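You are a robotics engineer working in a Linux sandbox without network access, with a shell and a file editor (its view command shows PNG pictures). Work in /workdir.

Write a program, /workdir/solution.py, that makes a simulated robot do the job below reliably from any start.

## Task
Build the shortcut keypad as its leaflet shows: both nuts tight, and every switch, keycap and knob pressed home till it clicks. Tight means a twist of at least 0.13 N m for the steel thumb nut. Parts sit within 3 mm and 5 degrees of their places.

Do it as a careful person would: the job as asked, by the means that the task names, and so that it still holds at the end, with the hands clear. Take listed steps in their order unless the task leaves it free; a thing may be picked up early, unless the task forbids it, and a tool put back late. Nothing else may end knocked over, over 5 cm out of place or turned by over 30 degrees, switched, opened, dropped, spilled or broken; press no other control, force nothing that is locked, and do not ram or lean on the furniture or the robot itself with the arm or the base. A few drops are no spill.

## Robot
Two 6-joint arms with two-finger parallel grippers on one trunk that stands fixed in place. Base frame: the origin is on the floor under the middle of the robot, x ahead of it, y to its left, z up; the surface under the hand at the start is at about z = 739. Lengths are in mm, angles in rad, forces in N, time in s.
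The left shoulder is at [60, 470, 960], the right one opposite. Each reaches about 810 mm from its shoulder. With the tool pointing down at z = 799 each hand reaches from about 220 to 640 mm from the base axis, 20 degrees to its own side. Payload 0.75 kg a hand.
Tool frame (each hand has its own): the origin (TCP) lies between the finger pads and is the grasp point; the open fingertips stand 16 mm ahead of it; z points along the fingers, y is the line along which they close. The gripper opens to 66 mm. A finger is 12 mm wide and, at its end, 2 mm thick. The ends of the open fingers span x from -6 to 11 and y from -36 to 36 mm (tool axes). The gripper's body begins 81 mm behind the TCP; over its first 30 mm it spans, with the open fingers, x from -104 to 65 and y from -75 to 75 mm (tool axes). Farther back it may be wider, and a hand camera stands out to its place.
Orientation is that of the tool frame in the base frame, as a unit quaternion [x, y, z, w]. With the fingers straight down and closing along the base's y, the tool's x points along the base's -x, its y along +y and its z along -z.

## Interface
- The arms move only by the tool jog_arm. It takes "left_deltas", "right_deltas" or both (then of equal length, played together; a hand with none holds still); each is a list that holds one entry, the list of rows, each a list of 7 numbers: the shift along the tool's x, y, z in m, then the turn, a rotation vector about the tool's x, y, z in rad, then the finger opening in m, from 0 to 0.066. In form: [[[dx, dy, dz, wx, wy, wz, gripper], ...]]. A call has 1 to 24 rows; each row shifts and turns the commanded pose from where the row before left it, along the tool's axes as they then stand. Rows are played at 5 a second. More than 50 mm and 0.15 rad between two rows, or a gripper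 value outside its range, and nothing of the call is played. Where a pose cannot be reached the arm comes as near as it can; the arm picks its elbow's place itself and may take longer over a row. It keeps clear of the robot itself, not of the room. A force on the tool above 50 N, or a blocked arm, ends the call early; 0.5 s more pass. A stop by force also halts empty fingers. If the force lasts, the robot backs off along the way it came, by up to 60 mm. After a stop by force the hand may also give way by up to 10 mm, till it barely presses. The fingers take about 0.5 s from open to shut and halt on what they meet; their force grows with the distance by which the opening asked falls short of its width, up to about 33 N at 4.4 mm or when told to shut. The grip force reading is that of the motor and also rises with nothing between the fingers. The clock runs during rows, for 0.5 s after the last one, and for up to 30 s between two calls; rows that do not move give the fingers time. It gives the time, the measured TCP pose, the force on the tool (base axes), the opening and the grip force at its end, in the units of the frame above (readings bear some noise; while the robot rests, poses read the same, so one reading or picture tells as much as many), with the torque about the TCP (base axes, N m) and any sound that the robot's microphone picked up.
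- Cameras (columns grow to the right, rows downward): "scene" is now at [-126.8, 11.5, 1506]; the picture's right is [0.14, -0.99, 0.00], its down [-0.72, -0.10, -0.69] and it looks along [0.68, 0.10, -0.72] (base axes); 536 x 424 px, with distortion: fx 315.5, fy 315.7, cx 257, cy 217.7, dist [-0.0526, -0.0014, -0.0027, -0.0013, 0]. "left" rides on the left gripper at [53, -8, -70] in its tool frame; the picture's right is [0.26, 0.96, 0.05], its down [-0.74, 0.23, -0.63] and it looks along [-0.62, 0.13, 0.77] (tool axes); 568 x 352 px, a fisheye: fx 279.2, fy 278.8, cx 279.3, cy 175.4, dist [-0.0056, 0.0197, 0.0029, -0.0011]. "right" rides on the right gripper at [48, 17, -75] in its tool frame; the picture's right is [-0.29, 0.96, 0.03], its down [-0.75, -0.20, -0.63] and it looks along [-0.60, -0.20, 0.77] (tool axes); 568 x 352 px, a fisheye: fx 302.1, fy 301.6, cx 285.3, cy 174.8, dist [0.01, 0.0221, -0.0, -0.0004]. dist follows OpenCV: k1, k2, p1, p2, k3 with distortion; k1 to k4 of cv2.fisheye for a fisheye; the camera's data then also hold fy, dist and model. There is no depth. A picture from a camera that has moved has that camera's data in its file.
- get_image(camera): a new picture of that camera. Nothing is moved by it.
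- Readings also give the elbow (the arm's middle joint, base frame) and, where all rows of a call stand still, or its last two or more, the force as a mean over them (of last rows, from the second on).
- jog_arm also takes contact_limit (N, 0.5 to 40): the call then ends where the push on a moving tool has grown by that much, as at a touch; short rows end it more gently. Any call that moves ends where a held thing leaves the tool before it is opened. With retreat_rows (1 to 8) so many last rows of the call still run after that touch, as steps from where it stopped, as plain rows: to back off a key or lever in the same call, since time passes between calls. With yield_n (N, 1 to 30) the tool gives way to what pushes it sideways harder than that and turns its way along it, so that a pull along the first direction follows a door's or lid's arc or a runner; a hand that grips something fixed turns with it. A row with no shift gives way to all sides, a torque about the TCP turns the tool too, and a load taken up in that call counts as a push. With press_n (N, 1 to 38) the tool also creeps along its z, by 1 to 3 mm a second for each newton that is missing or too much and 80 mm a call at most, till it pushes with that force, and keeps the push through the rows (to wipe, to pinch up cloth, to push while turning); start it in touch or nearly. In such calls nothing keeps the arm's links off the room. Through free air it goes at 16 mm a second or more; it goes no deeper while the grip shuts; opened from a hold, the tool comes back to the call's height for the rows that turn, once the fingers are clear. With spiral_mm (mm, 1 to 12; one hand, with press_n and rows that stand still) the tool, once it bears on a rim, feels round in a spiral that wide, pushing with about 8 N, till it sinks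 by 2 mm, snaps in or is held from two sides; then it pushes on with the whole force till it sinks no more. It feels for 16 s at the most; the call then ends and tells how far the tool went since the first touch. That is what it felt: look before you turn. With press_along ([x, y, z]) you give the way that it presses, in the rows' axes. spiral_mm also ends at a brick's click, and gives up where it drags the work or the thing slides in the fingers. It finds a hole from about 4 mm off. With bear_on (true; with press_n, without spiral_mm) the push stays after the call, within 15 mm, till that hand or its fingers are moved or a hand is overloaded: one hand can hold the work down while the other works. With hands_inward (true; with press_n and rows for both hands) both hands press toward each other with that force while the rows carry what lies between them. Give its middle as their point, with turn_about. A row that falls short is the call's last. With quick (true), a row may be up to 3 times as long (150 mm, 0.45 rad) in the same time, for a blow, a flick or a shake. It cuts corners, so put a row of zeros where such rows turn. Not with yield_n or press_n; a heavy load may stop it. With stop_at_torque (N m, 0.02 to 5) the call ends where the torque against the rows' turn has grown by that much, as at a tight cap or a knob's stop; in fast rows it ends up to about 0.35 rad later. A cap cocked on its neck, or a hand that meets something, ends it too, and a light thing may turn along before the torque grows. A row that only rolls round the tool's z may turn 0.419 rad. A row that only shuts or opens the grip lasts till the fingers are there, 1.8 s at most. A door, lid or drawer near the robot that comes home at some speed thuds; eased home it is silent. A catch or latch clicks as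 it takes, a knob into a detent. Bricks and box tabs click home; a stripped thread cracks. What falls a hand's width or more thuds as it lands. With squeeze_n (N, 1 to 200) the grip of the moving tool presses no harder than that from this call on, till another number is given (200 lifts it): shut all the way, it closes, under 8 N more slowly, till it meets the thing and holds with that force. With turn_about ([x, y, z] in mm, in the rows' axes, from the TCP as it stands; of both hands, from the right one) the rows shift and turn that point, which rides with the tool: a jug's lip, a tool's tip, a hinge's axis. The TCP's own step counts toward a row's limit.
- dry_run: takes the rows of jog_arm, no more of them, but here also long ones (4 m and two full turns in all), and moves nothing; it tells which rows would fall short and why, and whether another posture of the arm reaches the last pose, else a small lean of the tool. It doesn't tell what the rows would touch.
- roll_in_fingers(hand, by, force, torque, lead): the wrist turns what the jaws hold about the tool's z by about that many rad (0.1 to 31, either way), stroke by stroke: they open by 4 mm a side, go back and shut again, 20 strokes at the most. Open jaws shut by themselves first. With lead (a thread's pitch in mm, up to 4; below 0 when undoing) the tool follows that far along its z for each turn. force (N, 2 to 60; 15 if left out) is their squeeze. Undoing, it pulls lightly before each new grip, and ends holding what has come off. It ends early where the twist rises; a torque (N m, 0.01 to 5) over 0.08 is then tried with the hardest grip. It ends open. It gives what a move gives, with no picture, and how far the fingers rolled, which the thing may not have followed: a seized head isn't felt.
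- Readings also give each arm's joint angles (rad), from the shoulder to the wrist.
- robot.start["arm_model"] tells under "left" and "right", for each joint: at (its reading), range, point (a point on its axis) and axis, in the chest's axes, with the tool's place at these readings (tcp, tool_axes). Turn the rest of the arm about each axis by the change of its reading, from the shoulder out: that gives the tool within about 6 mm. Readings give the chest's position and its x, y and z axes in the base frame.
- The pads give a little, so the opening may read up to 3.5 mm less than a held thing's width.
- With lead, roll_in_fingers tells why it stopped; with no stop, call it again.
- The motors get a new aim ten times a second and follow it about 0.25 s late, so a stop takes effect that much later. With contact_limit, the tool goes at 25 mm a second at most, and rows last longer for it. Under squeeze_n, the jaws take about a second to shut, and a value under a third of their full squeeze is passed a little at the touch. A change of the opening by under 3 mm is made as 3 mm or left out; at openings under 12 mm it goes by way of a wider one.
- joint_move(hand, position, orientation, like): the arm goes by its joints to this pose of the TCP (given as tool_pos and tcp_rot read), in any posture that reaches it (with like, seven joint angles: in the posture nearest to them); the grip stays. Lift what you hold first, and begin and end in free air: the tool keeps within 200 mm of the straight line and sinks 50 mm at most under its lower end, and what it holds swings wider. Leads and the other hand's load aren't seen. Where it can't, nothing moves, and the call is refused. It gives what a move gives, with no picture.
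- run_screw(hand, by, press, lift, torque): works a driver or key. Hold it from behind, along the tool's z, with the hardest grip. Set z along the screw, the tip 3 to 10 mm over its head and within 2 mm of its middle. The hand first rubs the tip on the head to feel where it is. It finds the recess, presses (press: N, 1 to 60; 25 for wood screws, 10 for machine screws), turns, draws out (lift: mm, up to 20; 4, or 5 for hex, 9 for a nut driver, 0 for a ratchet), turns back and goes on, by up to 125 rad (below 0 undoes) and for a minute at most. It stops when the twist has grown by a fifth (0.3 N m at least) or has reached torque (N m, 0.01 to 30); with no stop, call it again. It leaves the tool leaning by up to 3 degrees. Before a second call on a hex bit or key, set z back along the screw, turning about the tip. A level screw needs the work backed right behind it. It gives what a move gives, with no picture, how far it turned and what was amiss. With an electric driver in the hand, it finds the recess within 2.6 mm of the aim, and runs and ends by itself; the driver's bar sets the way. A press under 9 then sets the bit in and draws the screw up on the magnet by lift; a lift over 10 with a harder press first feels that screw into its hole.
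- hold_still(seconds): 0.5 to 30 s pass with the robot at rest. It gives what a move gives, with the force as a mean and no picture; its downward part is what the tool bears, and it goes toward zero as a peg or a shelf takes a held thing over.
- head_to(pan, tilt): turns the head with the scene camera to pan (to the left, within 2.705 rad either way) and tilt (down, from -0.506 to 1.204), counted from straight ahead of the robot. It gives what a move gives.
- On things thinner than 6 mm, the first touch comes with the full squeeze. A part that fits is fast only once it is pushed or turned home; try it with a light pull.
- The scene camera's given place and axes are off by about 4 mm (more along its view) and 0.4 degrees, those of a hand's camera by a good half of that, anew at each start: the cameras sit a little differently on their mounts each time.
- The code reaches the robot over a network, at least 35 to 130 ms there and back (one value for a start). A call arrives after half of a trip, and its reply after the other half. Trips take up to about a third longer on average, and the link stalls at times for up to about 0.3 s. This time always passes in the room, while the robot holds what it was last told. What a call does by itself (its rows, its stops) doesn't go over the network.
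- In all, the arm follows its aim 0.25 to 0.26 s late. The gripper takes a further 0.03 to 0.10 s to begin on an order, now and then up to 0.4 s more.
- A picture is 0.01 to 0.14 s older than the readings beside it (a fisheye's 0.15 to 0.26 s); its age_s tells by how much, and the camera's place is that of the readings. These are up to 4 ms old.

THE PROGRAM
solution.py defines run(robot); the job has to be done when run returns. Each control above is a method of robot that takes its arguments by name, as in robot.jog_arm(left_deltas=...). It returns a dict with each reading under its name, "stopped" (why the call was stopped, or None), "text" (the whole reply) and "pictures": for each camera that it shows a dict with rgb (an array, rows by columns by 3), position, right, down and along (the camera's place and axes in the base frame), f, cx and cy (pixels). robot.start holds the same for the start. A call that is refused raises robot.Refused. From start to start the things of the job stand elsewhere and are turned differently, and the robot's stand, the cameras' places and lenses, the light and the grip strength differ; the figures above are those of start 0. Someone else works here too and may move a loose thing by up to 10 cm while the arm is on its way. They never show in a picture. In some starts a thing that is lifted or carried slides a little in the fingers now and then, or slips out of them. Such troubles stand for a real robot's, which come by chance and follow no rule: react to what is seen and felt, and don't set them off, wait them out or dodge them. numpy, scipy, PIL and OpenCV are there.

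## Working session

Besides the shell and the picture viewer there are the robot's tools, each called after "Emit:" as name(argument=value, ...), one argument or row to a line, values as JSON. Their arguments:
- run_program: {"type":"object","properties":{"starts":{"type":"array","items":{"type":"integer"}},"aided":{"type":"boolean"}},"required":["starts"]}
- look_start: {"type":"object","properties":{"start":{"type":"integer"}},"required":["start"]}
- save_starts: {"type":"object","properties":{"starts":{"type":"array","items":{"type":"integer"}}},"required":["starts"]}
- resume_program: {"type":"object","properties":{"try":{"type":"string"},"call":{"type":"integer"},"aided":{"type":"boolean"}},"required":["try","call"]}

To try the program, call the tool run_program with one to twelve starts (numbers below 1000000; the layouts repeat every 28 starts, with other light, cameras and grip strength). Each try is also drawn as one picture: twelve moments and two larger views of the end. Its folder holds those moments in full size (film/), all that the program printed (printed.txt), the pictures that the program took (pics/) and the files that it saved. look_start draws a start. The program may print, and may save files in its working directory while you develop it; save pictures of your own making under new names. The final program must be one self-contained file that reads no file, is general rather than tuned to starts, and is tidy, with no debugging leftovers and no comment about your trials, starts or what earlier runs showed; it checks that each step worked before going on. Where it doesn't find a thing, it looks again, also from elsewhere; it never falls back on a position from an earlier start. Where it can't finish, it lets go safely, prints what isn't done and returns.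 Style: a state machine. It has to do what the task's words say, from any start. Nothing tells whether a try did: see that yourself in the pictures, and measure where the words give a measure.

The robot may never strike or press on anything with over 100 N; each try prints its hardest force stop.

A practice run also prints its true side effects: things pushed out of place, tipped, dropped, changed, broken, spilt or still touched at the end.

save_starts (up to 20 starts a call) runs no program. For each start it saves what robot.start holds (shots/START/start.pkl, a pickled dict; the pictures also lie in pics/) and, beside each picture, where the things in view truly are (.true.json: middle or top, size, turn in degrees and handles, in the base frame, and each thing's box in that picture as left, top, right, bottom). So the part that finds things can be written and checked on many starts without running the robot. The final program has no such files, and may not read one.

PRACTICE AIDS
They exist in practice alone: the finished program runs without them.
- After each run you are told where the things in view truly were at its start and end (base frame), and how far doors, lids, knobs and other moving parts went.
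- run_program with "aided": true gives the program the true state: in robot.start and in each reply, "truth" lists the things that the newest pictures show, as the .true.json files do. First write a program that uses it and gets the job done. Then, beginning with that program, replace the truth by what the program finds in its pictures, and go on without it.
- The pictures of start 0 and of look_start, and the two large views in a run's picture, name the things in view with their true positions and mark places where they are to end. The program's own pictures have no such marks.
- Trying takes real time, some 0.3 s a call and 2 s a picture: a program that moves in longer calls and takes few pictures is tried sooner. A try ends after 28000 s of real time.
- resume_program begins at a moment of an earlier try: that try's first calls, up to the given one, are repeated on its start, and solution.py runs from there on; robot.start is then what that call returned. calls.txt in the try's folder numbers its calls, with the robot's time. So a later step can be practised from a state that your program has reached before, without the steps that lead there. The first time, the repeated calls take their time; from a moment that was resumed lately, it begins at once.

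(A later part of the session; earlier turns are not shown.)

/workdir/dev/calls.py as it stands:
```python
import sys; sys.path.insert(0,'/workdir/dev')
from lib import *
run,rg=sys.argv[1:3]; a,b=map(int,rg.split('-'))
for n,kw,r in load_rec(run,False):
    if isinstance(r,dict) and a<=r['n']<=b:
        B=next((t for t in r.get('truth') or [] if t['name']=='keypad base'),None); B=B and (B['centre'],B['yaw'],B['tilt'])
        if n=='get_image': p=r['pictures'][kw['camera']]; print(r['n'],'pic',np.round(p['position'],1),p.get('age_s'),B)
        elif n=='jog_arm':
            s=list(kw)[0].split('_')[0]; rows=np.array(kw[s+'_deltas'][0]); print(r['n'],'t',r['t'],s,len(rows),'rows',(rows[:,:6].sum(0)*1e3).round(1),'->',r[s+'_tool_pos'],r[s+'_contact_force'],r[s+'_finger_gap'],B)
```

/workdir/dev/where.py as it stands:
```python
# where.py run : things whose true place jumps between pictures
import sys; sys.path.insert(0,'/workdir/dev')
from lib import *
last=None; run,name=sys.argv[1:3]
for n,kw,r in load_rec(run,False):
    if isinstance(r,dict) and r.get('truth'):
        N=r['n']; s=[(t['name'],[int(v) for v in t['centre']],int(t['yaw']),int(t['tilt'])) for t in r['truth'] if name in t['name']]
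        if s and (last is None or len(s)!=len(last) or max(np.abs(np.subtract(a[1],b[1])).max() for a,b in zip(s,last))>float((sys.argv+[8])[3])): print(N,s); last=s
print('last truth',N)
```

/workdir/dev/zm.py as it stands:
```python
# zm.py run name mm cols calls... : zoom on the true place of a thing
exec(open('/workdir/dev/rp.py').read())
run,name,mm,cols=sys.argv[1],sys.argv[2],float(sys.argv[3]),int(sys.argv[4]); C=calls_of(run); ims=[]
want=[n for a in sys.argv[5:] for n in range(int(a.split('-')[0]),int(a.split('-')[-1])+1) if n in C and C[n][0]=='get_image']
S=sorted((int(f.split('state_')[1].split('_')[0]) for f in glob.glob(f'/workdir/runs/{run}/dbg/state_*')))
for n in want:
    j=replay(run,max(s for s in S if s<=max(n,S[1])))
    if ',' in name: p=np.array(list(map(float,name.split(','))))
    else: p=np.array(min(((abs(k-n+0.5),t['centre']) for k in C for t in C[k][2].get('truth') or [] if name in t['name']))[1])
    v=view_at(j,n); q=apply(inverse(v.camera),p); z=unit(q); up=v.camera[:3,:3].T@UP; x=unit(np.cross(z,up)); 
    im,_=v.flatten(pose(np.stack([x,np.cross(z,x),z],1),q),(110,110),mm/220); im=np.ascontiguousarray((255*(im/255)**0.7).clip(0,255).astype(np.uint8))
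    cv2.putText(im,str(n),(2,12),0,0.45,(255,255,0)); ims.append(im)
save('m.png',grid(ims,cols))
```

```bash
cd /workdir && cat dev/w.sh; bash dev/w.sh 063_start114 195 300 'move' | cut -c1-150; echo ------; bash dev/w.sh 063_start80 100 145 | cut -c1-170
```

```text
#!/bin/bash
# w.sh run from to [grep -v]
awk -v a=$2 -v b=$3 '$1>=a && $1<=b' /workdir/runs/$1/out.txt | sed 's/  */ /g; s/ cpu[0-9]*//; s/\[ /[/g; s/ t[0-9]* / /' | grep -v "${4:-CARRY\|PICK\|move }" | cut -c1-120
202 inspect switch 0.78 tip0.6 [427.3 284.8 -1. ] col4 0.52
202 MAKE_ROOM circuit board
202 keypad [534. 40.] -> [514. 40.]
202 SLIDE circuit board
204 fit keypad s0.46 v0.64 m0.6 [0.1 -0.1 -0.2 -0. -0. 0.1]
207 gap 11.2
209 fit keypad s0.43 v0.68 m0.3 [-0.2 0.2 -0. 0. 0. -0. ]
211 gap 3.0
219 MAKE_ROOM circuit board
219 keypad [516. 39.] -> [516. 39.]
219 FIND circuit board
221 PLAN left direct lean -0.30 at [373. 176. 759.] hind 0.00
221 PICK circuit board
230 gap 9.2
231 CARRY circuit board
232 at [-103.3 -148.7 33.3 -0.1 -0.1 0.7] [-107.5 -155.8 33.1] [-107.5 -153.2 33.4] | keypad ci 365 138 z33 yaw-90 tilt0
234 at [-4.1 -61.1 51.1 -0.1 0.8 0.3] [-4.3 -63.9 52.4] [-4.3 -63. 49.7] | keypad ci 452 38 z47 yaw-90 tilt1
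236 at [0.9 -58.1 48.8 0.2 0.1 -0.2] [1. -60. 48.9] [1. -60.6 48.7] | keypad ci 455 33 z46 yaw-91 tilt0
236 THREAD circuit board
241 at [-0.4 -0.1 36.3 0. -1. 0.2] [-0.4 -0.4 34.6] [-0.4 0.2 38. ] | keypad ci 513 34 z33 yaw-90 tilt1
243 at [-1.9 -0.1 24.4 -0.6 -0.1 0.2] [-2. -0.5 24.1] [-2. 0.2 24.6] | keypad ci 513 35 z22 yaw-90 tilt1
247 CHECK circuit board
251 sits [-0.2 -0.1 18.7 0.4 -0.2 -0.1] | keypad ci 513 34 z18 yaw-90 tilt0
251 FIND switch plate
254 PLAN left direct lean -0.50 at [429. -68. 756.] hind 0.00
254 PICK switch plate
264 gap 55.1
265 CARRY switch plate
266 at [145.1 -88.6 29.4 -0. 0.3 -1.1] [151.1 -90.2 30. ] [151. -94. 28.9] | switch pl 424 -111 z27 yaw-91 tilt0
268 at [-3.5 59.6 51. -0.2 0.3 0.1] [-3.6 61.8 51.4] [-3.6 62. 50.5] | switch pl 573 37 z48 yaw-90 tilt0
270 at [-1.9 60. 46. -0.2 0.1 0.1] [-2. 62.2 46.1] [-2. 62.5 45.7] | switch pl 573 35 z44 yaw-90 tilt0
270 THREAD switch plate
276 unsettled [-0.97 0.78 -2.51 -0. ]
277 at [1.2 0.9 40.7 0.2 -1.8 0.1] [1.2 0.8 37.7] [1.1 1.2 43.8] | switch pl 514 32 z35 yaw-90 tilt2
279 at [3.4 2.8 40.4 0.1 -2.5 0.6] [3.5 1.8 36.1] [3.3 4. 44.9] | switch pl 516 30 z34 yaw-90 tilt3
281 at [2.8 2.5 39.5 -0.1 -1.5 0.4] [2.9 1.9 37. ] [2.8 3.2 42. ] | switch pl 516 31 z35 yaw-90 tilt1
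283 at [2.9 3.2 39.5 -0.8 -1.6 0.7] [2.9 2. 36.5] [2.8 4.6 42.2] | switch pl 516 31 z34 yaw-90 tilt2
285 at [2.1 4.1 38.7 -1.1 -0.8 0.9] [2.1 2.7 37. ] [2. 5.7 39.8] | switch pl 517 32 z35 yaw-89 tilt2
287 at [2.5 3.5 38.7 -1.9 -1.2 0.9] [2.4 2. 36.3] [2.4 5.2 40.3] | switch pl 517 31 z34 yaw-89 tilt2
288 !! switch plate: it does not go onto the studs
288 RECOVER switch plate
291 SET_DOWN switch plate
293 at [-14.9 -290. -750.5 -1.1 0.9 89.3] [150.7 -93. 20.7] [150.7 -97. 18. ] | switch pl 421 -111 z16 yaw-91 tilt1
298 RECOVER switch plate
------
100 gap 10.5
106 gap 10.5
114 MAKE_ROOM circuit board
114 keypad [382. -56.] -> [382. -56.]
114 FIND circuit board
116 PLAN right direct lean 0.10 at [245. -193. 749.] hind 0.02
123 fit board s0.50 v0.56 m0.4 [-0.1 0. 0.1 -0. -0. 0. ]
124 gap 9.9
126 at [171.6 -120.2 21.9 0.7 -0.5 -179.8] [376.3 -147.2 22.8] [-23.7 -147.8 21.1] | keypad ci 264 -227 z21 yaw91 tilt0
129 fit board s0.53 v0.47 m5.2 [0.2 -1.1 -1.1 -0.4 -1.7 1.5]
129 !! circuit board: the keypad is not where it was
129 RECOVER circuit board
132 SET_DOWN circuit board
134 >> stopped in row 11 (right hand): the force on the tool passed its limit at 50 N (the readings are from after the s
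134 !! circuit board: the right arm was stopped: stopped in row 11 (right hand): the force on the tool passed its limit 
134 RECOVER circuit board
137 SET_DOWN circuit board
138 >> stopped in row 8 (right hand): the force on the tool passed its limit at 50 N (the readings are from after the st
138 !! circuit board: the right arm was stopped: stopped in row 8 (right hand): the force on the tool passed its limit a
138 RECOVER circuit board
144 MAKE_ROOM circuit board
144 keypad [382. -56.] -> [382. -56.]
144 FIND circuit board
```

```bash
cd /workdir && python3 dev/show.py 063_start114 3 0.75 251 270 277 287 300 302 304 306 308 plain; python3 dev/where.py 063_start114 "circuit board" 3 | tail -12;  python3 dev/calls.py 063_start114 270-292 | cut -c1-200
```

```text
[251, 270, 277, 287, 304, 306, 308]
0 [('keypad circuit board', [365, 137, 749], -90, 0)]
231 [('keypad circuit board', [365, 138, 773], -90, 0)]
233 [('keypad circuit board', [452, 38, 789], -90, 1)]
235 [('keypad circuit board', [455, 33, 787], -91, 0)]
237 [('keypad circuit board', [515, 33, 786], -90, 1)]
239 [('keypad circuit board', [513, 33, 775], -90, 1)]
242 [('keypad circuit board', [513, 35, 763], -90, 1)]
244 [('keypad circuit board', [513, 35, 758], -90, 0)]
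271 [('keypad circuit board', [479, 32, 757], -89, 14)]
280 [('keypad circuit board', [483, 32, 761], -88, 16)]
289 [('keypad circuit board', [478, 32, 757], -89, 14)]
last truth 482
270 pic [588.3  65.1 875.1] 0.158 ([512.0, 34.0, 744.0], -90.0, 0)
271 t 498.5 left 8 rows [  9.9  56.4 -19.3  25.   33.5   8.5] -> [514.3, 75.1, 787.6] [14.2, -8.3, -6.7] 55.1 ([512.0, 34.0, 744.0], -90.0, 0)
272 t 499.9 left 4 rows [-23.4   5.8  28.1 -28.2 -25.  -20.5] -> [516.1, 73.8, 784.5] [4.6, -0.8, 4.2] 55.1 ([512.0, 34.0, 744.0], -90.0, 0)
273 t 500.9 left 2 rows [ 1.1 -1.2 -1.3 -2.1  3.6  2. ] -> [516.1, 73.8, 784.5] [-4.0, 2.6, 2.4] 55.1 ([512.0, 34.0, 744.0], -90.0, 0)
274 t 501.9 left 2 rows [-0.6  0.3  0.7 -1.5 -0.7  0.4] -> [516.1, 73.8, 784.4] [-1.1, 2.2, 3.7] 55.1 ([512.0, 34.0, 744.0], -90.0, 0)
275 t 503.0 left 2 rows [-0.6  0.4  0.7 -1.8 -0.9  0.5] -> [516.0, 73.6, 784.4] [-6.6, 4.7, 5.1] 55.1 ([512.0, 34.0, 744.0], -90.0, 0)
276 t 504.0 left 2 rows [-1.1  0.2  0.8 -0.9 -2.8 -2.3] -> [516.1, 73.5, 784.3] [-6.5, 5.1, 5.9] 55.1 ([512.0, 34.0, 744.0], -90.0, 0)
277 pic [529.5  66.1 868.7] 0.18 ([512.0, 34.0, 744.0], -90.0, 0)
278 t 509.0 left 21 rows [-6.7  1.3  7.1 -3.8 -5.4 -3.5] -> [517.5, 71.3, 783.5] [-8.7, 5.1, 10.5] 55.1 ([512.0, 34.0, 744.0], -90.0, 0)
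279 pic [531.2  65.5 868. ] 0.183 ([512.0, 34.0, 744.0], -90.0, 0)
280 t 514.1 left 21 rows [-0.2  0.1 -0.5 -4.3  2.1 -2.5] -> [517.4, 71.7, 783.1] [4.4, -2.5, 9.5] 55.1 ([512.0, 34.0, 744.0], -90.0, 0)
281 pic [531.4  65.6 867.5] 0.169 ([512.0, 34.0, 744.0], -90.0, 0)
282 t 519.1 left 21 rows [-0.8  0.1  0.6 -5.2 -0.5 -3.5] -> [517.9, 71.6, 782.8] [-3.0, 2.6, 11.1] 55.1 ([512.0, 34.0, 744.0], -90.0, 0)
283 pic [532.9  66.2 867.3] 0.168 ([512.0, 34.0, 744.0], -90.0, 0)
284 t 524.1 left 21 rows [-0.2 -0.1 -0.7 -8.3  4.7 -5. ] -> [519.0, 73.0, 782.2] [7.9, -2.7, 14.6] 55.4 ([512.0, 34.0, 744.0], -90.0, 0)
285 pic [534.2  67.2 866.7] 0.164 ([512.0, 34.0, 744.0], -90.0, 0)
286 t 529.1 left 21 rows [-0.8 -0.   0.2 -7.   5.7 -5.4] -> [518.5, 72.3, 782.1] [-5.5, 4.3, 12.1] 55.1 ([512.0, 34.0, 744.0], -90.0, 0)
287 pic [534.5  67.8 866.4] 0.183 ([512.0, 34.0, 744.0], -90.0, 0)
288 t 534.2 left 21 rows [-0.2  0.  -0.7 -5.1  7.  -3.1] -> [518.9, 72.6, 781.8] [-4.6, 2.4, 11.3] 55.1 ([512.0, 34.0, 744.0], -90.0, 0)
289 t 536.3 left 7 rows [ 48.8  -9.7 -58.3  47.3  49.7  19.8] -> [517.8, 73.6, 807.8] [-0.5, -0.3, -7.5] 55.4 ([512.0, 34.0, 744.0], -90.0, 0)
290 t 537.1 right 1 rows [0. 0. 0. 0. 0. 0.] -> [314.5, -444.4, 897.9] [8.3, 1.4, -0.1] 66.0 ([512.0, 34.0, 744.0], -90.0, 0)
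291 t 538.2 right 2 rows [-0.6  0.6  1.7  0.2  4.1  1.6] -> [314.5, -444.4, 898.0] [3.6, -0.7, 0.2] 66.0 ([512.0, 34.0, 744.0], -90.0, 0)
292 t 541.8 left 14 rows [ 74.6 107.5 136.7 -19.4 -43.1  22.8] -> [422.8, -70.5, 764.4] [-2.6, 3.8, 1.1] 55.4 ([512.0, 34.0, 744.0], -90.0, 0)
```

View /workdir/tmp/m.png

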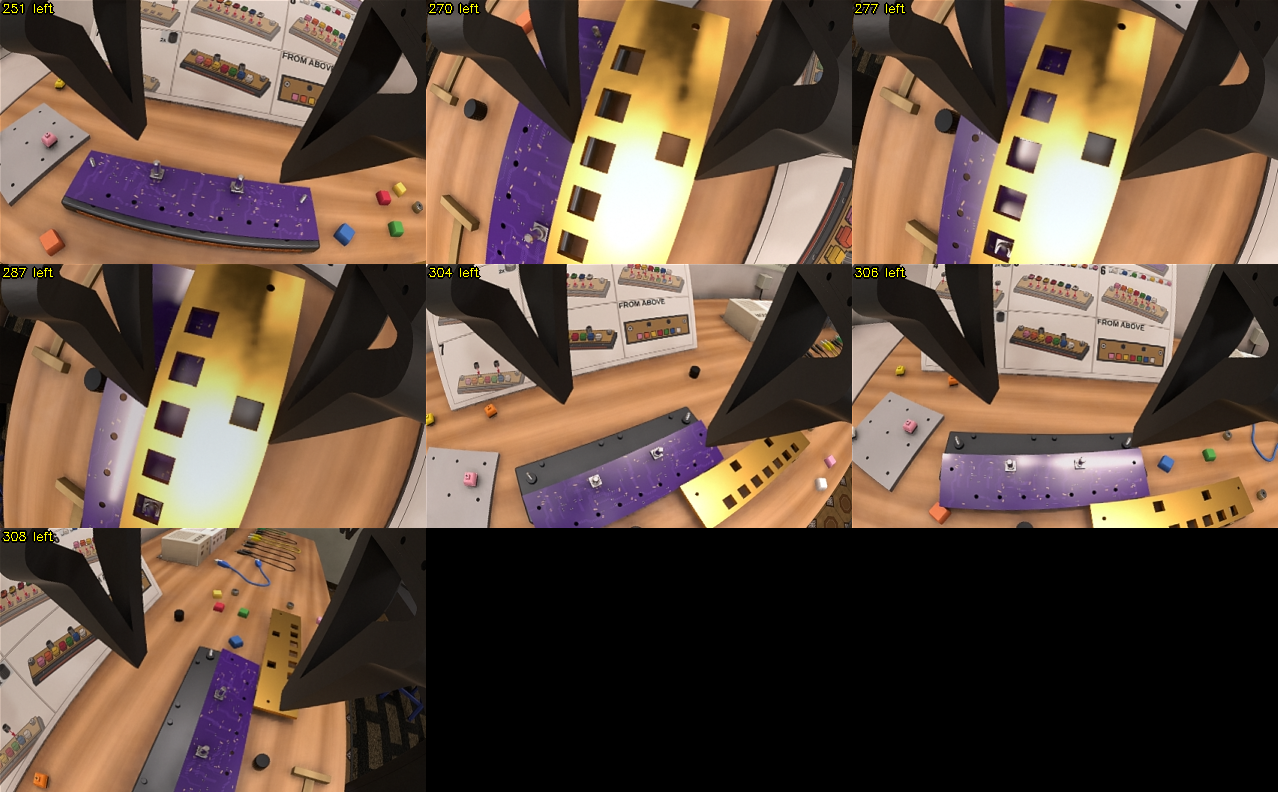

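```bash
cd /workdir && cat dev/where.py; python3 dev/calls.py 063_start114 262-270 | cut -c1-200;  python3 dev/show.py 063_start114 3 0.75 254 266 268 plain
```

```text
# where.py run : things whose true place jumps between pictures
import sys; sys.path.insert(0,'/workdir/dev')
from lib import *
last=None; run,name=sys.argv[1:3]
for n,kw,r in load_rec(run,False):
    if isinstance(r,dict) and r.get('truth'):
        N=r['n']; s=[(t['name'],[int(v) for v in t['centre']],int(t['yaw']),int(t['tilt'])) for t in r['truth'] if name in t['name']]
        if s and (last is None or len(s)!=len(last) or max(np.abs(np.subtract(a[1],b[1])).max() for a,b in zip(s,last))>float((sys.argv+[8])[3])): print(N,s); last=s
print('last truth',N)
262 t 487.0 left 5 rows [-21.9   2.9  31.1  -0.3  -2.9  -2.8] -> [427.0, -73.0, 756.6] [1.5, -0.3, 2.7] 66.0 ([512.0, 34.0, 744.0], -90.0, 0)
263 pic [441.3 -83.5 840.7] 0.163 ([512.0, 34.0, 744.0], -90.0, 0)
264 t 488.7 left 1 rows [0. 0. 0. 0. 0. 0.] -> [427.2, -73.4, 756.5] [-2.2, 2.7, 5.0] 55.1 ([512.0, 34.0, 744.0], -90.0, 0)
265 t 490.3 left 5 rows [ 32.5  -4.7 -44.9  20.1  35.1  10. ] -> [425.9, -71.6, 775.1] [10.4, -13.4, -7.7] 55.1 ([512.0, 34.0, 744.0], -90.0, 0)
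266 pic [440.5 -82.5 858.9] 0.183 ([512.0, 34.0, 744.0], -90.0, 0)
267 t 494.4 left 15 rows [-133.  -148.8  -67.4   -7.5  -29.1  -22.9] -> [573.6, 76.5, 795.9] [4.3, -2.0, 0.4] 55.1 ([512.0, 34.0, 744.0], -90.0, 0)
268 pic [587.8  66.3 880.1] 0.171 ([512.0, 34.0, 744.0], -90.0, 0)
269 t 495.9 left 3 rows [ 3.6 -0.1  4.  10.1  9.4  9.6] -> [573.9, 75.1, 791.1] [-15.2, 9.1, 1.4] 55.1 ([512.0, 34.0, 744.0], -90.0, 0)
270 pic [588.3  65.1 875.1] 0.158 ([512.0, 34.0, 744.0], -90.0, 0)
[254, 266, 268]
```

View /workdir/tmp/m.png

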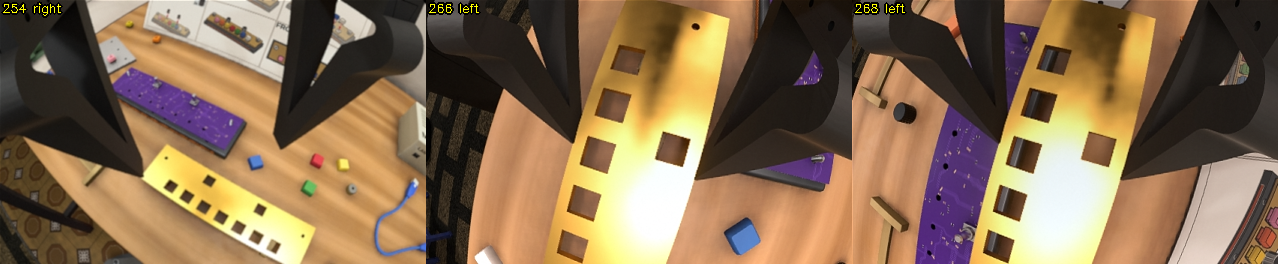

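```bash
cd /workdir && python3 dev/calls.py 063_start80 124-142 | cut -c1-200; python3 dev/where.py 063_start80 "circuit board" 3 | tail -8; python3 dev/show.py 063_start80 3 0.75 126 129 133 144 146 148
```

```text
124 t 230.1 right 1 rows [0. 0. 0. 0. 0. 0.] -> [245.6, -186.0, 747.2] [-0.3, -0.8, 4.7] 9.9 ([382.0, -53.0, 744.0], -89.0, 0)
125 t 231.7 right 5 rows [  1.5  -7.2 -35.7  25.2  20.2  -1.1] -> [244.5, -187.5, 768.7] [0.7, 2.1, -8.1] 9.9 ([382.0, -53.0, 744.0], -89.0, 0)
126 pic [ 292.1 -202.2  834.3] 0.189 ([382.0, -53.0, 744.0], -89.0, 0)
127 t 237.0 right 21 rows [  11.   -90.2  -34.   168.5    2.4 1846.5] -> [336.4, -128.4, 817.0] [-5.4, -7.0, 0.7] 10.2 ([382.0, -53.0, 744.0], -89.0, 0)
128 t 241.0 right 17 rows [ -67.   -11.    26.1  136.7    3.3 1285.5] -> [397.1, -84.7, 799.4] [-3.5, -4.2, 1.3] 10.2 ([382.0, -53.0, 744.0], -89.0, 0)
129 pic [346.9 -69.3 862.8] 0.189 ([382.0, -53.0, 744.0], -89.0, 0)
130 t 242.2 left 1 rows [0. 0. 0. 0. 0. 0.] -> [315.1, 442.2, 900.6] [6.4, 0.2, -0.9] 28.8 ([382.0, -53.0, 744.0], -89.0, 0)
131 t 243.2 left 2 rows [-0.4 -1.2  0.4  1.   4.9  1.3] -> [314.6, 442.1, 900.7] [-1.5, 1.5, -1.1] 28.8 ([382.0, -53.0, 744.0], -89.0, 0)
132 t 244.8 right 5 rows [ -9.8   5.4 -39.1 -30.3 -24.2   1.5] -> [397.4, -84.3, 814.6] [-0.8, -0.6, -6.5] 10.2 ([382.0, -53.0, 744.0], -89.0, 0)
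133 t 249.8 right 21 rows [   92.9    32.2    -3.3  -243.4    57.2 -1908.8] -> [315.2, -144.2, 823.5] [18.4, 10.9, -2.9] 11.8 ([382.0, -53.0, 744.0], -89.0, 0)
134 t 252.4 right 18 rows [  -19.9    63.9    69.3  -149.9    11.9 -1191.4] -> [313.1, -172.1, 849.0] [-2.8, -6.9, -0.1] 10.8 ([382.0, -53.0, 744.0], -89.0, 0)
135 t 253.5 left 1 rows [0. 0. 0. 0. 0. 0.] -> [314.6, 442.1, 900.7] [-1.5, -0.3, -1.5] 36.0 ([382.0, -53.0, 744.0], -89.0, 0)
136 t 254.5 left 2 rows [-1.2 -0.1 -2.5  0.6 -9.5  0. ] -> [313.9, 441.9, 900.8] [-0.5, 0.7, -2.8] 36.0 ([382.0, -53.0, 744.0], -89.0, 0)
137 t 255.5 right 2 rows [ 0.5 -4.  -5.  15.6  2.3 12. ] -> [313.5, -169.7, 850.7] [-2.6, -4.2, -1.3] 10.8 ([382.0, -53.0, 744.0], -89.0, 0)
138 t 257.8 right 13 rows [ -59.7   34.1   99.7 -186.  -101.1 -392. ] -> [308.3, -176.7, 848.3] [3.1, -0.9, -2.9] 5.0 ([382.0, -53.0, 744.0], -89.0, 0)
139 t 258.9 left 1 rows [0. 0. 0. 0. 0. 0.] -> [313.9, 441.9, 900.9] [-1.0, 0.8, -1.1] 42.8 ([382.0, -53.0, 744.0], -89.0, 0)
140 t 259.9 left 2 rows [-1.2 -0.1 -2.5  0.6 -9.5  0. ] -> [313.4, 442.1, 900.8] [0.0, 0.1, -2.7] 42.8 ([382.0, -53.0, 744.0], -89.0, 0)
141 t 261.4 right 1 rows [0. 0. 0. 0. 0. 0.] -> [308.8, -177.2, 848.7] [0.0, -0.2, -0.6] 11.8 ([382.0, -53.0, 744.0], -89.0, 0)
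142 t 262.5 right 2 rows [ 1.9 -1.6 -4.7  9.9  1.5  8. ] -> [305.3, -176.7, 849.3] [-1.4, -2.3, -4.3] 11.8 ([382.0, -53.0, 744.0], -89.0, 0)
127 [('keypad circuit board', [299, -143, 807], -13, 3)]
128 [('keypad circuit board', [379, -55, 789], -88, 3)]
132 [('keypad circuit board', [379, -55, 804], -88, 3)]
133 [('keypad circuit board', [284, -169, 812], 6, 6)]
134 [('keypad circuit board', [278, -189, 827], -5, 18)]
138 [('keypad circuit board', [281, -190, 822], -10, 12)]
141 [('keypad circuit board', [296, -190, 740], -10, 0)]
last truth 300
[126, 129, 144, 146, 148]
```

View /workdir/tmp/m.png

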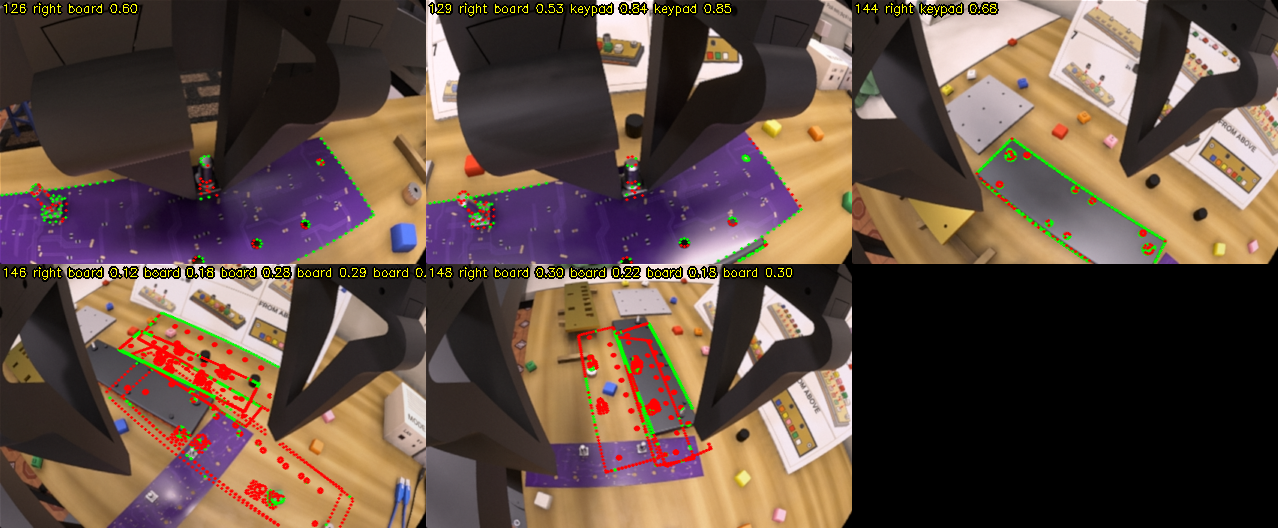

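```bash
cd /workdir && bash dev/w.sh 063_start73 835 1075 'move\|CARRY\|press [0-9]\|fit ' | cut -c1-125 | head -90
```

```text
836 inspect thumb nut 0.05 tip1.6 [194.6 387.1 -5.4] col1 2.38
842 inspect switch 0.46 tip0.0 [493.8 375.5 -0.7] col2 1.22
842 PLAN left direct lean -0.00 at [492. 372. 753.] hind 0.51
842 PICK switch 2
847 !! switch 2: it is no longer there
847 RECOVER switch 2
853 FIND switch 2
859 inspect thumb nut -0.42 tip1.6 [482.2 393. 6. ] col1 2.70
866 inspect thumb nut 0.34 tip1.6 [426.2 72.7 15.3] col1 2.34
872 inspect switch 0.69 tip0.0 [517.9 231.6 5. ] col6 0.59
880 inspect thumb nut -0.16 tip0.0 [203.7 42.5 -1.9] col1 3.00
880 PLAN left direct lean 0.00 at [516. 228. 759.] hind 0.54
880 PICK switch 2
889 gap 14.4
891 at [19.5 159.8 29. 1.9 1.6 -95.6] | red key s 521 231 z31 yaw-121 tilt0
893 at [1.5 -0.7 47.5 0. -0.4 -0.2] | red key s 438 93 z49 yaw-25 tilt3
895 at [-2.4 -0.1 27.5 0. 0.3 0. ] | red key s 435 95 z29 yaw-25 tilt2
895 REGRIP switch 2
897 at [3.3 -3.6 21.4 -1. -1.5 0.2] | red key s 439 89 z23 yaw-25 tilt4
902 gap 14.0
903 at [3.6 -3.2 21.1 -0.1 0.5 0.8] | red key s 439 88 z23 yaw-25 tilt0
903 SEAT switch 2
905 at [2.8 0.1 21.2 0.6 0.5 0.3] | red key s 440 91 z23 yaw-25 tilt1
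907 at [0.1 0.9 16.6 0.7 1.6 -0.3] | red key s 437 93 z18 yaw-26 tilt1
907 PRESS switch 2
915 CHECK switch 2
919 sits [0.1 -0.1 17.4 -0. -0. 0.3] | red key s 437 93 z18 yaw-25 tilt0
919 PUSH_HOME switch 2
935 !! switch 2: it did not click
935 RECOVER switch 2
941 CHECK switch 2
945 sits [-0. -0.1 17.5 0.3 -0.5 0.1] | red key s 437 93 z18 yaw-24 tilt0
945 PUSH_HOME switch 2
960 !! switch 2: it did not click
960 RECOVER switch 2
972 inspect switch 0.58 tip0.0 [434.9 92.9 18.4] col6 0.80
972 FIND switch 2
978 inspect switch 0.60 tip0.0 [434.8 92.9 18.1] col6 0.79
978 PLAN left direct lean -0.00 at [433. 89. 777.] hind 0.00
978 PICK switch 2
986 gap 13.2
988 at [0.5 0.2 40.5 1.2 1. -89.6] | red key s 437 92 z42 yaw-24 tilt0
990 at [-0.4 -0.1 45.2 -0.1 -0.2 -0.3] | red key s 436 93 z46 yaw65 tilt2
992 at [-0.5 0.4 28.3 0.1 0.3 -0.1] | red key s 436 94 z29 yaw66 tilt1
992 REGRIP switch 2
994 at [2.8 -3.4 21.4 -0.9 -0.8 0.1] | red key s 438 88 z23 yaw66 tilt2
1001 gap 14.4
1002 at [2.1 -2.8 22.1 0.3 0.4 0.7] | red key s 438 89 z24 yaw66 tilt0
1002 SEAT switch 2
1004 at [1.9 0.3 20.8 1.1 0.3 0.3] | red key s 439 91 z23 yaw66 tilt1
1007 at [-0.6 1.3 19.9 -0.6 0. 2.4] | red key s 436 91 z23 yaw66 tilt2
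1010 at [-1.1 1.4 19.9 -0.8 0.4 0.4] | red key s 437 91 z22 yaw64 tilt3
1013 at [-2.9 0.7 19.7 -1.3 0.7 0.3] | red key s 436 90 z22 yaw63 tilt3
1016 at [-0.7 1.3 19.7 -0.8 0.5 0.2] | red key s 438 89 z22 yaw63 tilt3
1021 at [-5.2 0.5 22.5 -0.9 2.8 0. ] | red key s 434 88 z25 yaw63 tilt5
1023 at [-2. 1. 19.4 -0.8 2. 0. ] | red key s 438 87 z22 yaw63 tilt5
1023 PRESS switch 2
1031 CHECK switch 2
1035 sits [-0.1 0.4 19.8 -0.4 -0.4 0.2] | red key s 439 87 z19 yaw66 tilt20
1035 PUSH_HOME switch 2
1050 !! switch 2: it did not click
1050 RECOVER switch 2
1056 CHECK switch 2
1060 sits [0. 0. 19.7 0. 0. 0. ] | red key s 440 86 z19 yaw66 tilt20
1060 !! switch 2: it does not sit at its place
1060 RECOVER switch 2
1072 inspect switch 0.57 tip0.0 [433.8 88.3 21.2] col6 0.67
1072 FIND switch 2
```

```bash
cd /workdir && bash dev/w.sh 063_start152 520 960 'move\|CARRY\|press [0-9]\|fit \|FIND' | cut -c1-125 | head -70;  python3 dev/where.py 063_start152 "nut" 8 | tail -12
```

```text
521 CHECK thumb nut 1
527 sits [-0.6 -0.5 25.6 -1.5 0.6 -0.1] | steel thu 419 134 z23 yaw3 tilt0
536 inspect thumb nut 0.78 tip0.0 [653.4 -304.4 2.1] col1 0.26
536 PLAN right via [390. -326.] lean 0.80 at [643. -299. 752.] hind 0.22
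536 PICK thumb nut 2
543 gap 0.0
543 !! thumb nut 2: the fingers missed it
543 RECOVER thumb nut 2
550 MAKE_ROOM thumb nut 2
550 keypad [409. 40.] -> [409. 40.]
559 inspect thumb nut -0.48 tip0.0 [653.8 -308.9 -1.9] col1 3.02
566 inspect thumb nut 0.49 tip0.0 [489.1 352.4 4.1] col1 0.69
573 inspect thumb nut 0.36 tip0.0 [425.7 73. 17.8] col1 1.01
573 SURVEY thumb nut 2
625 parts 17 of 93 missing [] worst 1.04 scale 0.926
631 inspect thumb nut -0.19 tip1.6 [445.5 79.9 10.1] col1 2.34
638 inspect thumb nut 0.63 tip0.0 [685.9 -317. 3.9] col1 0.65
645 inspect thumb nut 0.50 tip0.0 [488.5 352.6 5.6] col1 0.67
652 inspect thumb nut 0.42 tip1.6 [422.4 72.2 21.4] col1 0.95
658 inspect thumb nut -0.55 tip0.0 [460.3 14.5 3.7] col1 3.16
664 inspect thumb nut 0.26 tip1.6 [382.6 43.6 3.6] col1 1.43
664 SURVEY thumb nut 2
716 parts 17 of 93 missing [] worst 1.03 scale 0.926
723 inspect switch 0.51 tip0.0 [589.7 262.1 4.4] col2 0.83
730 inspect thumb nut 0.10 tip1.6 [398.2 148.3 22.3] col1 1.77
737 inspect thumb nut 0.66 tip0.0 [686.8 -317.4 2.5] col1 0.54
744 inspect switch 0.18 tip3.1 [393.5 18. 13.8] col1 1.74
752 inspect knob 0.26 tip1.6 [184.3 -309.4 -23.7] col1 1.84
752 SWEEP thumb nut 2
762 unsettled [-0.17 -2.07 -1.42 -0. ]
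772 inspect thumb nut 0.03 tip1.6 [697.6 -323.8 1.6] col1 1.97
781 inspect thumb nut 0.82 tip0.0 [628.8 -323.7 2.7] col1 0.28
788 inspect thumb nut 0.24 tip1.6 [615.9 -331.4 5.6] col1 1.32
796 inspect thumb nut 0.42 tip0.0 [393.2 107.3 10.9] col1 1.65
802 inspect switch 0.10 tip2.3 [389.2 39.9 15.2] col1 1.89
808 inspect thumb nut 0.47 tip1.6 [425.3 74.1 16.5] col1 0.79
814 inspect thumb nut 0.28 tip1.6 [392.1 -7.2 17.1] col1 2.07
820 inspect thumb nut 0.46 tip1.6 [424.3 6.4 18.2] col1 0.97
820 SURVEY thumb nut 2
872 parts 15 of 95 missing ['switch 4', 'switch 7'] worst 0.96 scale 0.926
878 inspect thumb nut 0.52 tip0.0 [488.8 352.8 6.6] col1 0.64
886 inspect thumb nut 0.22 tip1.6 [615.9 -331.3 5.5] col1 1.39
886 PLAN left via [284. 10.] lean 0.00 at [490. 353. 757.] hind 0.00
886 PICK thumb nut 2
895 gap 15.8
897 at [-395.2 -566. -759.1 -1.5 1.1 147.9] None
897 SET_DOWN thumb nut 2
898 >> stopped in row 1 (left hand): the held thing left the tool; the commanded pose is now the measured one
898 !! thumb nut 2: the left arm was stopped: stopped in row 1 (left hand): the held thing left the tool; the commanded 
898 RECOVER thumb nut 2
910 inspect thumb nut -0.50 tip1.6 [487.1 361.5 7.4] col1 2.80
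910 MAKE_ROOM thumb nut 2
910 keypad [408. 41.] -> [408. 41.]
917 inspect thumb nut 0.51 tip1.6 [424.5 73.5 18.2] col1 0.82
923 inspect thumb nut 0.46 tip1.6 [423.8 5.7 18.1] col1 0.96
929 inspect thumb nut 0.85 tip0.0 [419.7 133.5 23.5] col1 -0.01
935 inspect thumb nut 0.31 tip0.0 [393.5 84.6 11.1] col1 1.94
941 inspect switch 0.17 tip3.1 [393.6 17.8 14.4] col1 1.75
947 inspect switch 0.07 tip3.1 [393.4 40.1 14.1] col1 1.96
947 SURVEY thumb nut 2
2107 [('steel thumb nut', [419, 136, 756], 3, 0)]
2109 [('steel thumb nut', [631, -322, 732], 112, 0), ('steel thumb nut', [419, 136, 756], 3, 0)]
2113 [('steel thumb nut', [419, 136, 756], 3, 0)]
2115 [('steel thumb nut', [631, -322, 732], 112, 0), ('steel thumb nut', [419, 136, 756], 3, 0)]
2133 [('steel thumb nut', [419, 136, 756], 3, 0)]
2161 [('steel thumb nut', [631, -322, 732], 112, 0), ('steel thumb nut', [419, 137, 756], 3, 0)]
2165 [('steel thumb nut', [419, 137, 756], 3, 0)]
2184 [('steel thumb nut', [631, -322, 732], 112, 0), ('steel thumb nut', [419, 136, 756], 3, 0)]
2190 [('steel thumb nut', [419, 136, 756], 3, 0)]
2209 [('steel thumb nut', [631, -322, 732], 112, 0), ('steel thumb nut', [419, 136, 756], 3, 0)]
2215 [('steel thumb nut', [419, 136, 756], 3, 0)]
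last truth 2215
```

```bash
cd /workdir && bash dev/w.sh 063_start73 610 836 'move\|CARRY\|press [0-9]\|fit \| at \|FIND' | cut -c1-125 | head -40; python3 dev/where.py 063_start73 "orange key s" 3 | head -5; python3 dev/zm.py 063_start73 496,375,742 45 5 838 840 842 845 847 855 857 859
```

```text
610 sits [0.9 -0.3 26.2 -1.1 -1.1 0.1] | steel thu 400 -50 z26 yaw105 tilt0
610 !! done thumb nut 2 1
618 inspect switch 0.80 tip0.0 [534.6 130.4 -0.3] col1 0.17
618 PICK switch 1
632 gap 14.4
638 REGRIP switch 1
646 gap 13.2
647 SEAT switch 1
651 PRESS switch 1
652 >> heard: snap
656 CHECK switch 1
656 sits [-0.8 0.8 16.7 0.1 -0. 90. ] | blue key 447 116 z18 yaw65 tilt0
656 SURVEY switch 2
709 parts 15 of 57 missing [] worst 1.18 scale 0.998
715 inspect switch 0.46 tip0.0 [494.1 375.5 -0.5] col2 1.19
715 SURVEY switch 2
769 parts 15 of 68 missing [] worst 1.18 scale 0.998
776 inspect switch 0.46 tip0.0 [493.8 375.3 -0.3] col2 1.22
776 SURVEY switch 2
828 parts 15 of 75 missing [] worst 1.19 scale 0.998
836 inspect thumb nut 0.05 tip1.6 [194.6 387.1 -5.4] col1 2.38
0 [('orange key switch', [496, 375, 742], 149, 0)]
844 [('orange key switch', [421, 356, 740], 140, 101)]
1149 [('orange key switch', [421, 357, 765], 140, 101)]
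1151 [('orange key switch', [409, 183, 755], 150, 36)]
1153 [('orange key switch', [409, 184, 743], 150, 36)]
```

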